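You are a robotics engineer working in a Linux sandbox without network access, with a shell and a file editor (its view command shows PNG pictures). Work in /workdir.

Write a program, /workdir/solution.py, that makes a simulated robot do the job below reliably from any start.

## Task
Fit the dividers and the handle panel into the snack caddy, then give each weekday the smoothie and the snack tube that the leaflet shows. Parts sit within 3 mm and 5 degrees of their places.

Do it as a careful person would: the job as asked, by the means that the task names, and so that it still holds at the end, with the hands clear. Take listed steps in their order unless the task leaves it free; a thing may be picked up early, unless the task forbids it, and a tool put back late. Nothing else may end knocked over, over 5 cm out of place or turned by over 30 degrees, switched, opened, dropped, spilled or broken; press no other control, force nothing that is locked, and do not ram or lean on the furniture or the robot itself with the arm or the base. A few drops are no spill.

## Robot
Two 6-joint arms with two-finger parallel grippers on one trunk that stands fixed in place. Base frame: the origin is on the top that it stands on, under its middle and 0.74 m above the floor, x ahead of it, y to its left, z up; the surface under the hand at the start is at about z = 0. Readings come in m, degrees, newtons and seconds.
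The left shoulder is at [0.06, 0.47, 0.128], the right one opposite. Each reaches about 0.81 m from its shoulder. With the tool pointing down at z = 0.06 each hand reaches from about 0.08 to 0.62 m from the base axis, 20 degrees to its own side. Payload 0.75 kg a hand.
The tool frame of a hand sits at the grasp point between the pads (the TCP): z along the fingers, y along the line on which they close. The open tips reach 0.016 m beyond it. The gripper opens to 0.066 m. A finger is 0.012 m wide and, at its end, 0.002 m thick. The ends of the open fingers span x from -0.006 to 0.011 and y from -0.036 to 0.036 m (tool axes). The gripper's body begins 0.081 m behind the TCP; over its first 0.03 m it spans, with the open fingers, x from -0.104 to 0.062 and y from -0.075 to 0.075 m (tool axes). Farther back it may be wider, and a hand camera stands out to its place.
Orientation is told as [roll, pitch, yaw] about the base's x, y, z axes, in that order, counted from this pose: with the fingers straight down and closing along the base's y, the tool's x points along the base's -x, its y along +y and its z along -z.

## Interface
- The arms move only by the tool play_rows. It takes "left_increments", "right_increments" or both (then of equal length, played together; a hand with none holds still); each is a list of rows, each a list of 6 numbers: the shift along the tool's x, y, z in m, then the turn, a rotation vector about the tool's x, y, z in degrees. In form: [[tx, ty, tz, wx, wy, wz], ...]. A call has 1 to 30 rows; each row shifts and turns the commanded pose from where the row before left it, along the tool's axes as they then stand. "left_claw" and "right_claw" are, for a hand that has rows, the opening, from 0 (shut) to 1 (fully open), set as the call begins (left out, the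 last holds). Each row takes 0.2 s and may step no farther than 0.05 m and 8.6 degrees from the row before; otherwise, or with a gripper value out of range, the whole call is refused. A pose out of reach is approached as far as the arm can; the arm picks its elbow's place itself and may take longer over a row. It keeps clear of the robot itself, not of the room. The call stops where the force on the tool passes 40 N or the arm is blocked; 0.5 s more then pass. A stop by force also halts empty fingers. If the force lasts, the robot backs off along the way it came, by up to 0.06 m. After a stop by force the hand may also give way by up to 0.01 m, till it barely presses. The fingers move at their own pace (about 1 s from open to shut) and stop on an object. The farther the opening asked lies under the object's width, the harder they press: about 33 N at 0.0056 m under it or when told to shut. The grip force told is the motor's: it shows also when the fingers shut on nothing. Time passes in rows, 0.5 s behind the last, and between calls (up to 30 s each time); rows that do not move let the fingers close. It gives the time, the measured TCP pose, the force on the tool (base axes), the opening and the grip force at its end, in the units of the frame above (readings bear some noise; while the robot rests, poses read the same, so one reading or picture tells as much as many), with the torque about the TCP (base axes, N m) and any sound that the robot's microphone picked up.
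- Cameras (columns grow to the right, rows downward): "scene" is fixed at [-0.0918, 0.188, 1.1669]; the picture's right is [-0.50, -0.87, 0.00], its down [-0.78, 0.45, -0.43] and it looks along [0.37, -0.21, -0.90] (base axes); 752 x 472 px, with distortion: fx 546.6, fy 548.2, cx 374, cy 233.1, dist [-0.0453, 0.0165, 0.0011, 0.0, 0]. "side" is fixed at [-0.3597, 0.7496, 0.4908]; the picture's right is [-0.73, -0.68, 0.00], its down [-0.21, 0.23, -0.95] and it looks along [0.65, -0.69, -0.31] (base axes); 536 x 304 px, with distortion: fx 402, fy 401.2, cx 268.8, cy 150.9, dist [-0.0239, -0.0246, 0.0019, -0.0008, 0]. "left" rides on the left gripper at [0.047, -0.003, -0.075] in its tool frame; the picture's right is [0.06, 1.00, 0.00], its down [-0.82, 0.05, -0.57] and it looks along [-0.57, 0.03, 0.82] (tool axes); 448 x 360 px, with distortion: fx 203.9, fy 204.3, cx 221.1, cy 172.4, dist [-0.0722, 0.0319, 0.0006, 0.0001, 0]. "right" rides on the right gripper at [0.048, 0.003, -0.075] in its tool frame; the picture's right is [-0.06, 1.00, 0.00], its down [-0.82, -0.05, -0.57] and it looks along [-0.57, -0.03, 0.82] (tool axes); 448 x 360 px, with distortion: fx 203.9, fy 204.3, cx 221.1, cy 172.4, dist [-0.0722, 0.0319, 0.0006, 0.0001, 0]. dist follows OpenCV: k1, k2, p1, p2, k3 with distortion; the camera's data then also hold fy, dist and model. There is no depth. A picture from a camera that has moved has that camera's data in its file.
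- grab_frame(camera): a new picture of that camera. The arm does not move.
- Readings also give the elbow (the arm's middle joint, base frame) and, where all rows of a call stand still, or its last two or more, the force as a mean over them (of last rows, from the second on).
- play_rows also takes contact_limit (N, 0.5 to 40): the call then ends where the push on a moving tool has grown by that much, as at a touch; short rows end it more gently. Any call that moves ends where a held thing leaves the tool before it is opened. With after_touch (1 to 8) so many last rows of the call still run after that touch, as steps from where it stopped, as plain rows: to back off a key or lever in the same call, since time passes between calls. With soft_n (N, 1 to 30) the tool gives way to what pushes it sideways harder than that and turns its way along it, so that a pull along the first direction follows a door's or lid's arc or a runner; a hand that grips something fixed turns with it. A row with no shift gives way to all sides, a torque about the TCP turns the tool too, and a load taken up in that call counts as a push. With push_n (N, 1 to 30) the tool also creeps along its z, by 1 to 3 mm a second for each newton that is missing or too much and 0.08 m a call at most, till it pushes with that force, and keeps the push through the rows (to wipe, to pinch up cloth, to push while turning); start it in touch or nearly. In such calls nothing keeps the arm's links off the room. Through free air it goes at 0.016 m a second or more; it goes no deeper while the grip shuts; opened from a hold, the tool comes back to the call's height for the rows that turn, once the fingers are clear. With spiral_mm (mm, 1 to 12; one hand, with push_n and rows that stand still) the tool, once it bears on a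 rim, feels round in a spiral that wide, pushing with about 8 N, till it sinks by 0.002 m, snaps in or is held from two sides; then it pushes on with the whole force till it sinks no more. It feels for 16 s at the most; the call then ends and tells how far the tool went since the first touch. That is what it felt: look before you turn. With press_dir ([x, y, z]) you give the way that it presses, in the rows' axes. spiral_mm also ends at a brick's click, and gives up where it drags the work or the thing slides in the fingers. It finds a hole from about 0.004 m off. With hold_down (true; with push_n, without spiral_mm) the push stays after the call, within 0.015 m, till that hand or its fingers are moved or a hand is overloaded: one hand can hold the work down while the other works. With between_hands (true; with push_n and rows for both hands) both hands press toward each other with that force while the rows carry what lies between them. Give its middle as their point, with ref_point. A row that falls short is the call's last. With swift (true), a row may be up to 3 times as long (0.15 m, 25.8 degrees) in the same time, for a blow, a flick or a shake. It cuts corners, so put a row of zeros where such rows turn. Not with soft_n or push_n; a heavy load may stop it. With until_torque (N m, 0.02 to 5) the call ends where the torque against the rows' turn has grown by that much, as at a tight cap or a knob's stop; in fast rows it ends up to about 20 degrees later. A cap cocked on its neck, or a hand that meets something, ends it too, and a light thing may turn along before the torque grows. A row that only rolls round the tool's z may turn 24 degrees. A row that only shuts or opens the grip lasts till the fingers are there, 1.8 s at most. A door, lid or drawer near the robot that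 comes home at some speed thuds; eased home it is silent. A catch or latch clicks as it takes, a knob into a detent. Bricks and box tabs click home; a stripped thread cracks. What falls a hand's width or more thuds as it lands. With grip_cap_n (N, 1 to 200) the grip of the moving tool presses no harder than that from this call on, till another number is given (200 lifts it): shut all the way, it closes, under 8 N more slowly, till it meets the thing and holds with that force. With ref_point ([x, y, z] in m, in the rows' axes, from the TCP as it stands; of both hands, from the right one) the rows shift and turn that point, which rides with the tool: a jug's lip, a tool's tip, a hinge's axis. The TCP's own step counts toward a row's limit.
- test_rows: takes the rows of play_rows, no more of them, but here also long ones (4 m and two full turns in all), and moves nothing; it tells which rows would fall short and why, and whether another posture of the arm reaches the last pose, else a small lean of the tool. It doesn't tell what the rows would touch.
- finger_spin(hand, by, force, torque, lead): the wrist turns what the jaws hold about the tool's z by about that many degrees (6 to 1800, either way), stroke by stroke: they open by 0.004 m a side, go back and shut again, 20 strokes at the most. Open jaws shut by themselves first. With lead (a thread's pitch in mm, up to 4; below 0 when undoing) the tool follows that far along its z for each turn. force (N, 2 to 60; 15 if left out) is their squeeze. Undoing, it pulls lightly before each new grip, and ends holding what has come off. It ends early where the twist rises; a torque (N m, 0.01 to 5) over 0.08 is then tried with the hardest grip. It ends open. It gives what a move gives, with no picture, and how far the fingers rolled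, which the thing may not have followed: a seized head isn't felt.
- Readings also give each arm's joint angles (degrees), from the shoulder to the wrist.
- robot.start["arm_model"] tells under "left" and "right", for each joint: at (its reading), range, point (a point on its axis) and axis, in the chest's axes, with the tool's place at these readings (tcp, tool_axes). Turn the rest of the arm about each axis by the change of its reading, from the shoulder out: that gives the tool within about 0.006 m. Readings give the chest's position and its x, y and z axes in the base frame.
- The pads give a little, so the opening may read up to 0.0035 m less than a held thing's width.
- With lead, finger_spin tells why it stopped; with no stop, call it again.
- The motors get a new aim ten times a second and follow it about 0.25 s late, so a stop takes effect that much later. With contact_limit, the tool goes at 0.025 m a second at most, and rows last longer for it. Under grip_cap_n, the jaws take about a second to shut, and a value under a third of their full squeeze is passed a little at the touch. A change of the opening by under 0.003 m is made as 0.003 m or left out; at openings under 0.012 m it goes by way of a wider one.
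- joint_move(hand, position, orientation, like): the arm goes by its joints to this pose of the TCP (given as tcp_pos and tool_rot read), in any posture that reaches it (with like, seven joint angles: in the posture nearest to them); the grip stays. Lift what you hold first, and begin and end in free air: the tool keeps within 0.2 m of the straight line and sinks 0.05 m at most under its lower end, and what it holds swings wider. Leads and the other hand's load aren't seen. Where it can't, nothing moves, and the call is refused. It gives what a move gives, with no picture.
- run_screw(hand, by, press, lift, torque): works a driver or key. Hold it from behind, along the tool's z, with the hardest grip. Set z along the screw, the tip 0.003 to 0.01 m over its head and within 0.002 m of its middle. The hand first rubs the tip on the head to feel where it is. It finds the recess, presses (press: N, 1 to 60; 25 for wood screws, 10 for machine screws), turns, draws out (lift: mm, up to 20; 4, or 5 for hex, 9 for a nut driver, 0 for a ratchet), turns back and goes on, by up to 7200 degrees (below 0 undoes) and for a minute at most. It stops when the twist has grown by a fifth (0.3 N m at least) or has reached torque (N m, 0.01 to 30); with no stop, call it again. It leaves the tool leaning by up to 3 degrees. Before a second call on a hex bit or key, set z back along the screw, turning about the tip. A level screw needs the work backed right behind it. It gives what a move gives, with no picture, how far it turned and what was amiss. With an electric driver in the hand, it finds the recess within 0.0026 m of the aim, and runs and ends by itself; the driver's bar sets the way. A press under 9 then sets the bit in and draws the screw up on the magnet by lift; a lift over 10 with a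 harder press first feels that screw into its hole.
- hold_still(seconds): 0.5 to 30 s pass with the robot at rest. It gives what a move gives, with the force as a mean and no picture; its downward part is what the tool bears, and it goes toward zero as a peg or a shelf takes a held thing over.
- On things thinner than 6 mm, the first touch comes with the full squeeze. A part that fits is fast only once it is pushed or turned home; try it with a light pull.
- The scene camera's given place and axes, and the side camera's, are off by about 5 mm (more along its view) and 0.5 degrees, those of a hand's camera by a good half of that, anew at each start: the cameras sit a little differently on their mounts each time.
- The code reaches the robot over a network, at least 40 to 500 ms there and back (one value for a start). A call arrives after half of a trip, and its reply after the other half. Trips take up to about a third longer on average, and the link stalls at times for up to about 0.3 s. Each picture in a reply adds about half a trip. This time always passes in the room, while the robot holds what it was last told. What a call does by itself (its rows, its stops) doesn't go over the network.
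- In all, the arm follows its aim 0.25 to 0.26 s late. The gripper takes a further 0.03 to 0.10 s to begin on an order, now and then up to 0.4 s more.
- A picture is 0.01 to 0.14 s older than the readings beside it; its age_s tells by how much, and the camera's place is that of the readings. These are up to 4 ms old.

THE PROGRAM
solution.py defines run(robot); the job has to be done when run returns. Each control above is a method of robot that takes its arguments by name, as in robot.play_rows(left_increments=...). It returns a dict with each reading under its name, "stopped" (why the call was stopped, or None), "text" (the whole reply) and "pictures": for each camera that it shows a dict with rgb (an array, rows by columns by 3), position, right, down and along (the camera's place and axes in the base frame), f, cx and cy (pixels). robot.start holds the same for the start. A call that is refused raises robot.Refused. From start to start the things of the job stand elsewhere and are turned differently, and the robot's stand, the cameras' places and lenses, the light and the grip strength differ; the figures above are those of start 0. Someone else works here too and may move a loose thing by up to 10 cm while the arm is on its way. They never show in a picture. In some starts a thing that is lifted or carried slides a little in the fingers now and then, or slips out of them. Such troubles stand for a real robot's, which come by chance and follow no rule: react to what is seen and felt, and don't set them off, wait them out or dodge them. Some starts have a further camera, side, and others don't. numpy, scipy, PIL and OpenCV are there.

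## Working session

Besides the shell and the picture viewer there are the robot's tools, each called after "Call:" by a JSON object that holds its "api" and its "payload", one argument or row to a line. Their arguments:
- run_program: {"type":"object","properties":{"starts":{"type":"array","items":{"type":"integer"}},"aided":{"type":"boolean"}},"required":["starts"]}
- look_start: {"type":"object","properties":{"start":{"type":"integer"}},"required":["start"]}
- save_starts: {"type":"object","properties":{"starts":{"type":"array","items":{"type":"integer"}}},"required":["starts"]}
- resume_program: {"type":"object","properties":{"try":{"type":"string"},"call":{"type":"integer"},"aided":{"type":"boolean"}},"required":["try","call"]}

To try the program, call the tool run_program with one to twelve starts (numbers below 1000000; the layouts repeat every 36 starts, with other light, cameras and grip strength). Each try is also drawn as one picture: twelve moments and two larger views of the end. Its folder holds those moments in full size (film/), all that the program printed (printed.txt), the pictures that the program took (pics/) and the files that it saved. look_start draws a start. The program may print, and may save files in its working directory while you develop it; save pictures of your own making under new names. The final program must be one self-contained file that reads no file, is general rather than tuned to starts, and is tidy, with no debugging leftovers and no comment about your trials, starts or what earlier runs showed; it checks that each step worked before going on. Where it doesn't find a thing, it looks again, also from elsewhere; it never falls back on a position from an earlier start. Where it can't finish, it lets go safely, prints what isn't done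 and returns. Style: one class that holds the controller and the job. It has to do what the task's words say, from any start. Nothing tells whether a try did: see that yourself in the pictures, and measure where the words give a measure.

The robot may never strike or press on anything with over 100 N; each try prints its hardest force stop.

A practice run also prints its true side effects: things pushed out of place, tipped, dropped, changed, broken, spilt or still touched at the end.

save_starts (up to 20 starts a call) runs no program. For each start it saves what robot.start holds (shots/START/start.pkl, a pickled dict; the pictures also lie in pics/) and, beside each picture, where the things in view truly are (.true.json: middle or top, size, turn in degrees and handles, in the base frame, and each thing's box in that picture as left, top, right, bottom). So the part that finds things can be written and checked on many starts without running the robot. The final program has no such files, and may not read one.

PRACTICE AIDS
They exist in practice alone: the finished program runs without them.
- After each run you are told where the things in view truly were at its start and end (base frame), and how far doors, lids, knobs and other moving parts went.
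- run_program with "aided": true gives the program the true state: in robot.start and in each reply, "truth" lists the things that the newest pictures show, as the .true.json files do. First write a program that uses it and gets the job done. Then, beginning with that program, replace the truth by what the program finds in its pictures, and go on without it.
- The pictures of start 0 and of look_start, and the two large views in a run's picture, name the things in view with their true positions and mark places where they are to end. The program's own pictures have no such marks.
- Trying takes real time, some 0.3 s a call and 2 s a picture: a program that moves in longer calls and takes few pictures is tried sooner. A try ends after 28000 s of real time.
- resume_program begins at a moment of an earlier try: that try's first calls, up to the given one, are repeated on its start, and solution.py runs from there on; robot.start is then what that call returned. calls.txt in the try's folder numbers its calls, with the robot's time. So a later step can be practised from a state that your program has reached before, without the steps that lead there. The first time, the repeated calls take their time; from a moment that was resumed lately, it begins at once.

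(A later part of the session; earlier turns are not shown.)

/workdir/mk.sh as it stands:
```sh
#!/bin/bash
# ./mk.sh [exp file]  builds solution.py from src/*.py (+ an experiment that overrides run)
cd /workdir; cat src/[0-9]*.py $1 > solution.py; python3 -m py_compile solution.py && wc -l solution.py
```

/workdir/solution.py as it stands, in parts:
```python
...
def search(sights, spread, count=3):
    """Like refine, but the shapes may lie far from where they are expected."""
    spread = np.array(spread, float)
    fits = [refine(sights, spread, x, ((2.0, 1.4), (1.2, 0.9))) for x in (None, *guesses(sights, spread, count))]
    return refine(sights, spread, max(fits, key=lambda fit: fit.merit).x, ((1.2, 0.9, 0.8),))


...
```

Call:
{"api": "run_program", "payload": {
  "starts": [122016,600056,600065,600069,600066,600092,600055,600038,600034,600070],
  "aided": true
}}

```text
start 122016: the program ran to its end; ended at 741 s after 470 calls; force stops 0; side effects: none; picture: runs/047_start122016/film.png
truly, at the start (base frame, m): snack caddy middle [0.244, -0.039, 0.028], turned -136.0 degrees; divider middle [0.293, 0.342, 0.034], turned 0.0 degrees; divider middle [0.293, 0.282, 0.034], turned 0.0 degrees; divider middle [0.293, 0.222, 0.034], turned 0.0 degrees; divider middle [0.293, 0.162, 0.034], turned 0.0 degrees; handle panel middle [0.408, 0.252, 0.072], turned -90.0 degrees; strawberry smoothie middle [0.408, -0.315, 0.059], turned -105.0 degrees; mango smoothie middle [0.332, -0.226, 0.059], turned 73.0 degrees; blueberry smoothie middle [0.408, -0.249, 0.059], turned -87.0 degrees; strawberry smoothie middle [0.402, -0.554, 0.02], turned 3.0 degrees; mango smoothie middle [0.408, -0.381, 0.059], turned -69.0 degrees; raisin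 tube middle [0.102, -0.279, 0.041], turned -104.0 degrees; pistachio tube middle [0.301, -0.395, 0.05], turned -7.0 degrees; apricot tube middle [0.173, -0.283, 0.041], turned -147.0 degrees; cashew tube middle [0.317, -0.293, 0.05], turned -15.0 degrees; almond tube middle [0.233, -0.418, 0.05], turned 138.0 degrees
truly, at the end (base frame, m): snack caddy middle [0.243, -0.041, 0.028], turned -135.0 degrees; divider middle [0.19, -0.094, 0.031], turned -45.0 degrees; divider middle [0.225, -0.059, 0.031], turned -45.0 degrees; divider middle [0.261, -0.024, 0.031], turned -45.0 degrees; divider middle [0.297, 0.011, 0.031], turned -45.0 degrees; handle panel middle [0.243, -0.042, 0.069], turned 45.0 degrees; strawberry smoothie middle [0.226, -0.096, 0.056], turned -16.0 degrees; mango smoothie middle [0.298, -0.025, 0.056], turned -18.0 degrees; blueberry smoothie middle [0.261, -0.06, 0.056], turned -163.0 degrees; strawberry smoothie middle [0.333, 0.01, 0.056], turned -177.0 degrees; mango smoothie middle [0.191, -0.13, 0.056], turned -9.0 degrees; raisin tube middle [0.296, 0.046, 0.047], turned 31.0 degrees; pistachio tube middle [0.261, 0.012, 0.047], turned 111.0 degrees; apricot tube middle [0.225, -0.024, 0.047], turned -27.0 degrees; cashew tube middle [0.19, -0.059, 0.047], turned -46.0 degrees; almond tube middle [0.154, -0.093, 0.047], turned 92.0 degrees
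OK worst 1.6

start 600056: the program ran to its end; ended at 953 s after 568 calls; force stops 0; side effects: none; picture: runs/047_start600056/film.png
truly, at the start (base frame, m): snack caddy middle [0.308, -0.01, 0.028], turned 10.0 degrees; divider middle [0.293, 0.342, 0.034], turned 0.0 degrees; divider middle [0.293, 0.282, 0.034], turned 0.0 degrees; divider middle [0.293, 0.222, 0.034], turned 0.0 degrees; divider middle [0.293, 0.162, 0.034], turned 0.0 degrees; handle panel middle [0.408, 0.252, 0.072], turned -90.0 degrees; strawberry smoothie middle [0.426, -0.171, 0.05], turned 136.0 degrees; mango smoothie middle [0.333, -0.389, 0.059], turned -118.0 degrees; blueberry smoothie middle [0.408, -0.249, 0.059], turned -87.0 degrees; strawberry smoothie middle [0.345, -0.55, 0.02], turned -179.0 degrees; mango smoothie middle [0.408, -0.381, 0.059], turned -69.0 degrees; raisin tube middle [0.267, -0.395, 0.05], turned -165.0 degrees; pistachio tube middle [0.4, -0.3, 0.05], turned -90.0 degrees; apricot tube middle [0.065, -0.291, 0.041], turned 35.0 degrees; cashew tube middle [0.334, -0.197, 0.041], turned 51.0 degrees; almond tube middle [0.258, -0.229, 0.05], turned 158.0 degrees
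truly, at the end (base frame, m): snack caddy middle [0.307, -0.007, 0.028], turned 11.0 degrees; divider middle [0.234, -0.021, 0.031], turned -79.0 degrees; divider middle [0.282, -0.011, 0.031], turned -79.0 degrees; divider middle [0.331, -0.002, 0.031], turned -79.0 degrees; divider middle [0.381, 0.007, 0.031], turned -79.0 degrees; handle panel middle [0.307, -0.007, 0.069], turned -169.0 degrees; strawberry smoothie middle [0.35, 0.027, 0.056], turned 163.0 degrees; mango smoothie middle [0.4, 0.038, 0.056], turned -46.0 degrees; blueberry smoothie middle [0.301, 0.019, 0.056], turned -46.0 degrees; strawberry smoothie middle [0.203, 0.001, 0.056], turned -149.0 degrees; mango smoothie middle [0.253, 0.008, 0.056], turned 33.0 degrees; raisin tube middle [0.214, -0.05, 0.047], turned -139.0 degrees; pistachio tube middle [0.262, -0.041, 0.047], turned -64.0 degrees; apricot tube middle [0.312, -0.033, 0.047], turned -163.0 degrees; cashew tube middle [0.361, -0.022, 0.047], turned 138.0 degrees; almond tube middle [0.409, -0.012, 0.047], turned -132.0 degrees
431 regrip 2.0/1.8
738 regrip 2.2/1.8
OK worst 1.9

start 600065: the program ran to its end; ended at 805 s after 513 calls; force stops 0; side effects: none; picture: runs/047_start600065/film.png
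truly, at the start (base frame, m): snack caddy middle [0.22, -0.003, 0.028], turned 168.0 degrees; divider middle [0.293, 0.342, 0.034], turned 0.0 degrees; divider middle [0.293, 0.282, 0.034], turned 0.0 degrees; divider middle [0.293, 0.222, 0.034], turned 0.0 degrees; divider middle [0.293, 0.162, 0.034], turned 0.0 degrees; handle panel middle [0.408, 0.252, 0.072], turned -90.0 degrees; strawberry smoothie middle [0.408, -0.315, 0.059], turned -105.0 degrees; mango smoothie middle [0.333, -0.249, 0.059], turned -96.0 degrees; blueberry smoothie middle [0.408, -0.249, 0.059], turned -87.0 degrees; strawberry smoothie middle [0.261, -0.467, 0.059], turned 20.0 degrees; mango smoothie middle [0.42, -0.433, 0.059], turned 109.0 degrees; raisin tube middle [0.106, -0.266, 0.041], turned 62.0 degrees; pistachio tube middle [0.333, -0.381, 0.05], turned -84.0 degrees; apricot tube middle [0.224, -0.34, 0.05], turned -118.0 degrees; cashew tube middle [0.239, -0.234, 0.05], turned -20.0 degrees; almond tube middle [0.406, -0.17, 0.041], turned -142.0 degrees
truly, at the end (base frame, m): snack caddy middle [0.218, -0.001, 0.028], turned 168.0 degrees; divider middle [0.145, 0.014, 0.031], turned -102.0 degrees; divider middle [0.194, 0.004, 0.031], turned -102.0 degrees; divider middle [0.242, -0.006, 0.031], turned -102.0 degrees; divider middle [0.291, -0.016, 0.031], turned -102.0 degrees; handle panel middle [0.218, -0.001, 0.069], turned 168.0 degrees; strawberry smoothie middle [0.163, -0.016, 0.056], turned -72.0 degrees; mango smoothie middle [0.116, -0.006, 0.056], turned -108.0 degrees; blueberry smoothie middle [0.213, -0.026, 0.056], turned -38.0 degrees; strawberry smoothie middle [0.312, -0.046, 0.056], turned 99.0 degrees; mango smoothie middle [0.262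, -0.036, 0.056], turned -172.0 degrees; raisin tube middle [0.322, 0.003, 0.047], turned -100.0 degrees; pistachio tube middle [0.272, 0.015, 0.047], turned -51.0 degrees; apricot tube middle [0.223, 0.023, 0.047], turned -70.0 degrees; cashew tube middle [0.174, 0.033, 0.047], turned 28.0 degrees; almond tube middle [0.125, 0.045, 0.047], turned -65.0 degrees
OK worst 1.9

start 600069: the program ran to its end; ended at 807 s after 534 calls; force stops 0; side effects: none; picture: runs/047_start600069/film.png
truly, at the start (base frame, m): snack caddy middle [0.348, -0.049, 0.028], turned -58.0 degrees; divider middle [0.293, 0.342, 0.034], turned 0.0 degrees; divider middle [0.293, 0.282, 0.034], turned 0.0 degrees; divider middle [0.293, 0.222, 0.034], turned 0.0 degrees; divider middle [0.293, 0.162, 0.034], turned 0.0 degrees; handle panel middle [0.408, 0.252, 0.072], turned -90.0 degrees; strawberry smoothie middle [0.408, -0.315, 0.059], turned -105.0 degrees; mango smoothie middle [0.333, -0.249, 0.059], turned -96.0 degrees; blueberry smoothie middle [0.432, -0.247, 0.059], turned 128.0 degrees; strawberry smoothie middle [0.255, -0.471, 0.059], turned 12.0 degrees; mango smoothie middle [0.442, -0.416, 0.059], turned 152.0 degrees; raisin tube middle [0.135, -0.313, 0.041], turned 106.0 degrees; pistachio tube middle [0.381, -0.403, 0.05], turned -106.0 degrees; apricot tube middle [0.237, -0.39, 0.05], turned 141.0 degrees; cashew tube middle [0.333, -0.315, 0.05], turned -100.0 degrees; almond tube middle [0.236, -0.241, 0.05], turned 85.0 degrees
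truly, at the end (base frame, m): snack caddy middle [0.346, -0.04, 0.028], turned -56.0 degrees; divider middle [0.305, 0.021, 0.031], turned -146.0 degrees; divider middle [0.332, -0.019, 0.031], turned -146.0 degrees; divider middle [0.36, -0.061, 0.031], turned -146.0 degrees; divider middle [0.388, -0.103, 0.031], turned -146.0 degrees; handle panel middle [0.346, -0.041, 0.069], turned 124.0 degrees; strawberry smoothie middle [0.395, -0.068, 0.056], turned -116.0 degrees; mango smoothie middle [0.423, -0.109, 0.056], turned -109.0 degrees; blueberry smoothie middle [0.367, -0.026, 0.056], turned -48.0 degrees; strawberry smoothie middle [0.312, 0.055, 0.056], turned 105.0 degrees; mango smoothie middle [0.34, 0.014, 0.056], turned -145.0 degrees; raisin tube middle [0.269, 0.029, 0.047], turned -116.0 degrees; pistachio tube middle [0.297, -0.013, 0.047], turned -116.0 degrees; apricot tube middle [0.324, -0.055, 0.047], turned 98.0 degrees; cashew tube middle [0.352, -0.097, 0.047], turned -68.0 degrees; almond tube middle [0.381, -0.137, 0.047], turned -136.0 degrees
OK worst 2.2

start 600066: the program ran to its end; ended at 846 s after 528 calls; force stops 0; side effects: none; picture: runs/047_start600066/film.png
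truly, at the start (base frame, m): snack caddy middle [0.234, 0.017, 0.028], turned 169.0 degrees; divider middle [0.293, 0.342, 0.034], turned 0.0 degrees; divider middle [0.293, 0.282, 0.034], turned 0.0 degrees; divider middle [0.293, 0.222, 0.034], turned 0.0 degrees; divider middle [0.293, 0.162, 0.034], turned 0.0 degrees; handle panel middle [0.408, 0.252, 0.072], turned -90.0 degrees; strawberry smoothie middle [0.426, -0.176, 0.05], turned 131.0 degrees; mango smoothie middle [0.229, -0.168, 0.05], turned 20.0 degrees; blueberry smoothie middle [0.345, -0.336, 0.059], turned 93.0 degrees; strawberry smoothie middle [0.343, -0.55, 0.02], turned 0.0 degrees; mango smoothie middle [0.408, -0.381, 0.059], turned -69.0 degrees; raisin tube middle [0.258, -0.315, 0.05], turned -76.0 degrees; pistachio tube middle [0.254, -0.435, 0.05], turned 95.0 degrees; apricot tube middle [0.178, -0.286, 0.018], turned 74.0 degrees; cashew tube middle [0.325, -0.397, 0.05], turned -27.0 degrees; almond tube middle [0.258, -0.249, 0.05], turned -108.0 degrees
truly, at the end (base frame, m): snack caddy middle [0.235, 0.015, 0.028], turned 168.0 degrees; divider middle [0.162, 0.03, 0.031], turned -102.0 degrees; divider middle [0.211, 0.02, 0.031], turned -102.0 degrees; divider middle [0.26, 0.01, 0.031], turned -102.0 degrees; divider middle [0.309, -0.001, 0.031], turned -101.0 degrees; handle panel middle [0.235, 0.015, 0.069], turned 168.0 degrees; strawberry smoothie middle [0.181, 0.0, 0.056], turned 148.0 degrees; mango smoothie middle [0.279, -0.02, 0.056], turned 58.0 degrees; blueberry smoothie middle [0.231, -0.01, 0.056], turned 142.0 degrees; strawberry smoothie middle [0.328, -0.032, 0.056], turned -54.0 degrees; mango smoothie middle [0.132, 0.01, 0.056], turned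 -5.0 degrees; raisin tube middle [0.337, 0.02, 0.047], turned -161.0 degrees; pistachio tube middle [0.29, 0.032, 0.047], turned 131.0 degrees; apricot tube middle [0.241, 0.04, 0.047], turned 136.0 degrees; cashew tube middle [0.192, 0.051, 0.047], turned 65.0 degrees; almond tube middle [0.143, 0.06, 0.047], turned -30.0 degrees
434 Looking again, as the right arm reports: stopped in row 5 (right hand): the held thing left the tool.
OK worst 2.1

start 600092: the program ran to its end; ended at 797 s after 522 calls; force stops 0; side effects: none; picture: runs/047_start600092/film.png
truly, at the start (base frame, m): snack caddy middle [0.308, -0.01, 0.028], turned 10.0 degrees; divider middle [0.293, 0.342, 0.034], turned 0.0 degrees; divider middle [0.293, 0.282, 0.034], turned 0.0 degrees; divider middle [0.293, 0.222, 0.034], turned 0.0 degrees; divider middle [0.293, 0.162, 0.034], turned 0.0 degrees; handle panel middle [0.408, 0.252, 0.072], turned -90.0 degrees; strawberry smoothie middle [0.426, -0.171, 0.05], turned 136.0 degrees; mango smoothie middle [0.333, -0.389, 0.059], turned -118.0 degrees; blueberry smoothie middle [0.408, -0.249, 0.059], turned -87.0 degrees; strawberry smoothie middle [0.345, -0.55, 0.02], turned -179.0 degrees; mango smoothie middle [0.408, -0.381, 0.059], turned -69.0 degrees; raisin tube middle [0.267, -0.395, 0.05], turned -165.0 degrees; pistachio tube middle [0.4, -0.3, 0.05], turned -90.0 degrees; apricot tube middle [0.065, -0.291, 0.041], turned 35.0 degrees; cashew tube middle [0.334, -0.197, 0.041], turned 51.0 degrees; almond tube middle [0.258, -0.229, 0.05], turned 158.0 degrees
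truly, at the end (base frame, m): snack caddy middle [0.31, -0.013, 0.028], turned 11.0 degrees; divider middle [0.236, -0.027, 0.031], turned -79.0 degrees; divider middle [0.285, -0.018, 0.031], turned -79.0 degrees; divider middle [0.334, -0.008, 0.031], turned -79.0 degrees; divider middle [0.383, 0.002, 0.031], turned -79.0 degrees; handle panel middle [0.309, -0.013, 0.069], turned -169.0 degrees; strawberry smoothie middle [0.353, 0.021, 0.056], turned 163.0 degrees; mango smoothie middle [0.256, 0.004, 0.056], turned -17.0 degrees; blueberry smoothie middle [0.304, 0.013, 0.056], turned -46.0 degrees; strawberry smoothie middle [0.207, -0.006, 0.056], turned -144.0 degrees; mango smoothie middle [0.404, 0.032, 0.056], turned -41.0 degrees; raisin tube middle [0.217, -0.056, 0.047], turned -138.0 degrees; pistachio tube middle [0.265, -0.047, 0.047], turned -78.0 degrees; apricot tube middle [0.314, -0.039, 0.047], turned -163.0 degrees; cashew tube middle [0.364, -0.029, 0.047], turned 138.0 degrees; almond tube middle [0.413, -0.02, 0.047], turned 171.0 degrees
OK worst 1.7

start 600055: the program ran to its end; ended at 920 s after 593 calls; force stops 0; side effects: none; picture: runs/047_start600055/film.png
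truly, at the start (base frame, m): snack caddy middle [0.296, -0.058, 0.028], turned -18.0 degrees; divider middle [0.231, 0.334, 0.034], turned 21.0 degrees; divider middle [0.252, 0.278, 0.034], turned 21.0 degrees; divider middle [0.274, 0.222, 0.034], turned 21.0 degrees; divider middle [0.296, 0.167, 0.034], turned 21.0 degrees; handle panel middle [0.37, 0.292, 0.072], turned -69.0 degrees; strawberry smoothie middle [0.408, -0.315, 0.059], turned -105.0 degrees; mango smoothie middle [0.333, -0.249, 0.059], turned -96.0 degrees; blueberry smoothie middle [0.466, -0.153, 0.019], turned 175.0 degrees; strawberry smoothie middle [0.385, -0.451, 0.059], turned -3.0 degrees; mango smoothie middle [0.408, -0.381, 0.059], turned -69.0 degrees; raisin tube middle [0.116, -0.327, 0.041], turned 108.0 degrees; pistachio tube middle [0.296, -0.419, 0.05], turned 9.0 degrees; apricot tube middle [0.17, -0.31, 0.041], turned -9.0 degrees; cashew tube middle [0.333, -0.315, 0.05], turned -100.0 degrees; almond tube middle [0.248, -0.23, 0.05], turned 58.0 degrees
truly, at the end (base frame, m): snack caddy middle [0.297, -0.055, 0.028], turned -17.0 degrees; divider middle [0.226, -0.033, 0.031], turned -107.0 degrees; divider middle [0.273, -0.048, 0.031], turned -107.0 degrees; divider middle [0.321, -0.062, 0.031], turned -107.0 degrees; divider middle [0.369, -0.078, 0.031], turned -107.0 degrees; handle panel middle [0.297, -0.055, 0.069], turned 163.0 degrees; strawberry smoothie middle [0.353, -0.046, 0.056], turned -76.0 degrees; mango smoothie middle [0.4, -0.059, 0.056], turned -162.0 degrees; blueberry smoothie middle [0.305, -0.031, 0.056], turned 45.0 degrees; strawberry smoothie middle [0.209, -0.001, 0.056], turned 65.0 degrees; mango smoothie middle [0.258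, -0.016, 0.056], turned 5.0 degrees; raisin tube middle [0.193, -0.05, 0.047], turned -133.0 degrees; pistachio tube middle [0.242, -0.065, 0.047], turned 35.0 degrees; apricot tube middle [0.289, -0.079, 0.047], turned -133.0 degrees; cashew tube middle [0.338, -0.095, 0.047], turned -57.0 degrees; almond tube middle [0.385, -0.109, 0.047], turned 109.0 degrees
566 regrip 2.5/1.8
668 Looking again, as the right arm reports: stopped in row 6 (right hand): the held thing left the tool.
OK worst 1.2

start 600038: the program ran to its end; ended at 852 s after 602 calls; force stops 0; side effects: none; picture: runs/047_start600038/film.png
truly, at the start (base frame, m): snack caddy middle [0.286, -0.015, 0.028], turned -156.0 degrees; divider middle [0.293, 0.342, 0.034], turned 0.0 degrees; divider middle [0.293, 0.282, 0.034], turned 0.0 degrees; divider middle [0.293, 0.222, 0.034], turned 0.0 degrees; divider middle [0.293, 0.162, 0.034], turned 0.0 degrees; handle panel middle [0.408, 0.252, 0.072], turned -90.0 degrees; strawberry smoothie middle [0.398, -0.305, 0.059], turned -80.0 degrees; mango smoothie middle [0.424, -0.182, 0.05], turned 177.0 degrees; blueberry smoothie middle [0.408, -0.249, 0.059], turned -87.0 degrees; strawberry smoothie middle [0.436, -0.462, 0.059], turned -77.0 degrees; mango smoothie middle [0.509, -0.39, 0.02], turned -91.0 degrees; raisin tube middle [0.143, -0.265, 0.041], turned 99.0 degrees; pistachio tube middle [0.26, -0.436, 0.05], turned 84.0 degrees; apricot tube middle [0.274, -0.376, 0.05], turned -119.0 degrees; cashew tube middle [0.328, -0.232, 0.05], turned -43.0 degrees; almond tube middle [0.258, -0.249, 0.05], turned -108.0 degrees
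truly, at the end (base frame, m): snack caddy middle [0.284, 0.003, 0.028], turned -167.0 degrees; divider middle [0.211, -0.014, 0.031], turned -77.0 degrees; divider middle [0.26, -0.003, 0.031], turned -77.0 degrees; divider middle [0.309, 0.008, 0.031], turned -77.0 degrees; divider middle [0.358, 0.019, 0.031], turned -77.0 degrees; handle panel middle [0.284, 0.002, 0.069], turned -167.0 degrees; strawberry smoothie middle [0.387, -0.001, 0.056], turned -52.0 degrees; mango smoothie middle [0.192, -0.044, 0.056], turned -171.0 degrees; blueberry smoothie middle [0.29, -0.023, 0.056], turned 165.0 degrees; strawberry smoothie middle [0.241, -0.034, 0.056], turned 9.0 degrees; mango smoothie middle [0.339, -0.012, 0.056], turned -133.0 degrees; raisin tube middle [0.376, 0.048, 0.047], turned -115.0 degrees; pistachio tube middle [0.327, 0.038, 0.047], turned 127.0 degrees; apricot tube middle [0.278, 0.028, 0.047], turned -61.0 degrees; cashew tube middle [0.23, 0.017, 0.047], turned 30.0 degrees; almond tube middle [0.18, 0.007, 0.047], turned -5.0 degrees
835 regrip 2.2/1.8
OK worst 2.3

start 600034: the program ran to its end; ended at 1157 s after 601 calls; force stops 0; side effects: none; picture: runs/047_start600034/film.png
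truly, at the start (base frame, m): snack caddy middle [0.234, -0.045, 0.028], turned -124.0 degrees; divider middle [0.293, 0.342, 0.034], turned 0.0 degrees; divider middle [0.293, 0.282, 0.034], turned 0.0 degrees; divider middle [0.293, 0.222, 0.034], turned 0.0 degrees; divider middle [0.293, 0.162, 0.034], turned 0.0 degrees; handle panel middle [0.408, 0.252, 0.072], turned -90.0 degrees; strawberry smoothie middle [0.433, -0.181, 0.05], turned -46.0 degrees; mango smoothie middle [0.304, -0.255, 0.059], turned 136.0 degrees; blueberry smoothie middle [0.37, -0.247, 0.059], turned -14.0 degrees; strawberry smoothie middle [0.438, -0.554, 0.019], turned 2.0 degrees; mango smoothie middle [0.513, -0.295, 0.02], turned -87.0 degrees; raisin tube middle [0.153, -0.31, 0.018], turned 92.0 degrees; pistachio tube middle [0.325, -0.409, 0.05], turned -175.0 degrees; apricot tube middle [0.157, -0.356, 0.018], turned -104.0 degrees; cashew tube middle [0.343, -0.327, 0.05], turned -179.0 degrees; almond tube middle [0.238, -0.248, 0.05], turned -92.0 degrees
truly, at the end (base frame, m): snack caddy middle [0.232, -0.048, 0.028], turned -124.0 degrees; divider middle [0.19, -0.111, 0.031], turned -34.0 degrees; divider middle [0.218, -0.068, 0.031], turned -34.0 degrees; divider middle [0.245, -0.028, 0.031], turned -34.0 degrees; divider middle [0.273, 0.014, 0.031], turned -34.0 degrees; handle panel middle [0.231, -0.048, 0.069], turned 56.0 degrees; strawberry smoothie middle [0.225, -0.104, 0.056], turned -140.0 degrees; mango smoothie middle [0.198, -0.146, 0.056], turned 162.0 degrees; blueberry smoothie middle [0.253, -0.061, 0.056], turned -78.0 degrees; strawberry smoothie middle [0.308, 0.019, 0.056], turned 160.0 degrees; mango smoothie middle [0.281, -0.02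, 0.056], turned 136.0 degrees; raisin tube middle [0.266, 0.049, 0.047], turned -67.0 degrees; pistachio tube middle [0.238, 0.009, 0.047], turned -58.0 degrees; apricot tube middle [0.21, -0.034, 0.047], turned -9.0 degrees; cashew tube middle [0.182, -0.075, 0.047], turned -46.0 degrees; almond tube middle [0.154, -0.118, 0.047], turned -6.0 degrees
OK worst 1.7

start 600070: the program ran to its end; ended at 1119 s after 639 calls; force stops 0; side effects: none; picture: runs/047_start600070/film.png
truly, at the start (base frame, m): snack caddy middle [0.234, -0.045, 0.028], turned -124.0 degrees; divider middle [0.293, 0.342, 0.034], turned 0.0 degrees; divider middle [0.293, 0.282, 0.034], turned 0.0 degrees; divider middle [0.293, 0.222, 0.034], turned 0.0 degrees; divider middle [0.293, 0.162, 0.034], turned 0.0 degrees; handle panel middle [0.408, 0.252, 0.072], turned -90.0 degrees; strawberry smoothie middle [0.433, -0.181, 0.05], turned -46.0 degrees; mango smoothie middle [0.304, -0.255, 0.059], turned 136.0 degrees; blueberry smoothie middle [0.37, -0.247, 0.059], turned -14.0 degrees; strawberry smoothie middle [0.438, -0.554, 0.019], turned 2.0 degrees; mango smoothie middle [0.513, -0.295, 0.02], turned -87.0 degrees; raisin tube middle [0.153, -0.31, 0.018], turned 92.0 degrees; pistachio tube middle [0.325, -0.409, 0.05], turned -175.0 degrees; apricot tube middle [0.157, -0.356, 0.018], turned -104.0 degrees; cashew tube middle [0.343, -0.327, 0.05], turned -179.0 degrees; almond tube middle [0.238, -0.248, 0.05], turned -92.0 degrees
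truly, at the end (base frame, m): snack caddy middle [0.232, -0.048, 0.028], turned -125.0 degrees; divider middle [0.19, -0.11, 0.031], turned -34.0 degrees; divider middle [0.218, -0.069, 0.031], turned -34.0 degrees; divider middle [0.246, -0.028, 0.031], turned -35.0 degrees; divider middle [0.274, 0.013, 0.031], turned -35.0 degrees; handle panel middle [0.232, -0.049, 0.069], turned 56.0 degrees; strawberry smoothie middle [0.226, -0.103, 0.056], turned -141.0 degrees; mango smoothie middle [0.282, -0.023, 0.056], turned 57.0 degrees; blueberry smoothie middle [0.254, -0.063, 0.056], turned -79.0 degrees; strawberry smoothie middle [0.311, 0.019, 0.056], turned 127.0 degrees; mango smoothie middle [0.198, -0.146, 0.056], turned -133.0 degrees; raisin tube middle [0.268, 0.049, 0.047], turned -74.0 degrees; pistachio tube middle [0.24, 0.007, 0.047], turned -59.0 degrees; apricot tube middle [0.211, -0.035, 0.047], turned -26.0 degrees; cashew tube middle [0.183, -0.076, 0.047], turned -48.0 degrees; almond tube middle [0.155, -0.116, 0.047], turned -66.0 degrees
330 regrip 2.1/1.8
902 Looking again, as the apricot tube is not where it was.
OK worst 1.6
```

```bash
cd /workdir && ./mk.sh && cmp solution.py old/solution_clean_d.py && python3 lint.py; awk 'length>120' solution.py; grep -c "^class " solution.py; grep -n "truth\|open(\|pickle\|print(" solution.py; python3 - <<'E'
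import random,glob,re
used={int(re.search(r'(\d+)$',d).group(1)) for d in glob.glob('runs/*_start*')+glob.glob('shots/*')}
random.seed();out=[]
while len(out)<12:
    n=random.randrange(2000,1000000)
    if n not in used and n%36 not in [o%36 for o in out]: out.append(n)
print(out)
E
```

```text
2366 solution.py
unused top ['run']
CaddyJob unused methods ['__init__']
unknown self set()
persist undefined {'trouble'} unused set() shadows set()
run undefined {'trouble'} unused set() shadows set()
1
2346:                print(f"Looking again, as {trouble}.")
2356:            print(f"Not done, as {trouble}. Not in the caddy:", ", ".join(left_out + ["all snacks"] * (not self.items)))
[656943, 81988, 651561, 123715, 533901, 242520, 83869, 761453, 650852, 806978, 177010, 681184]
```

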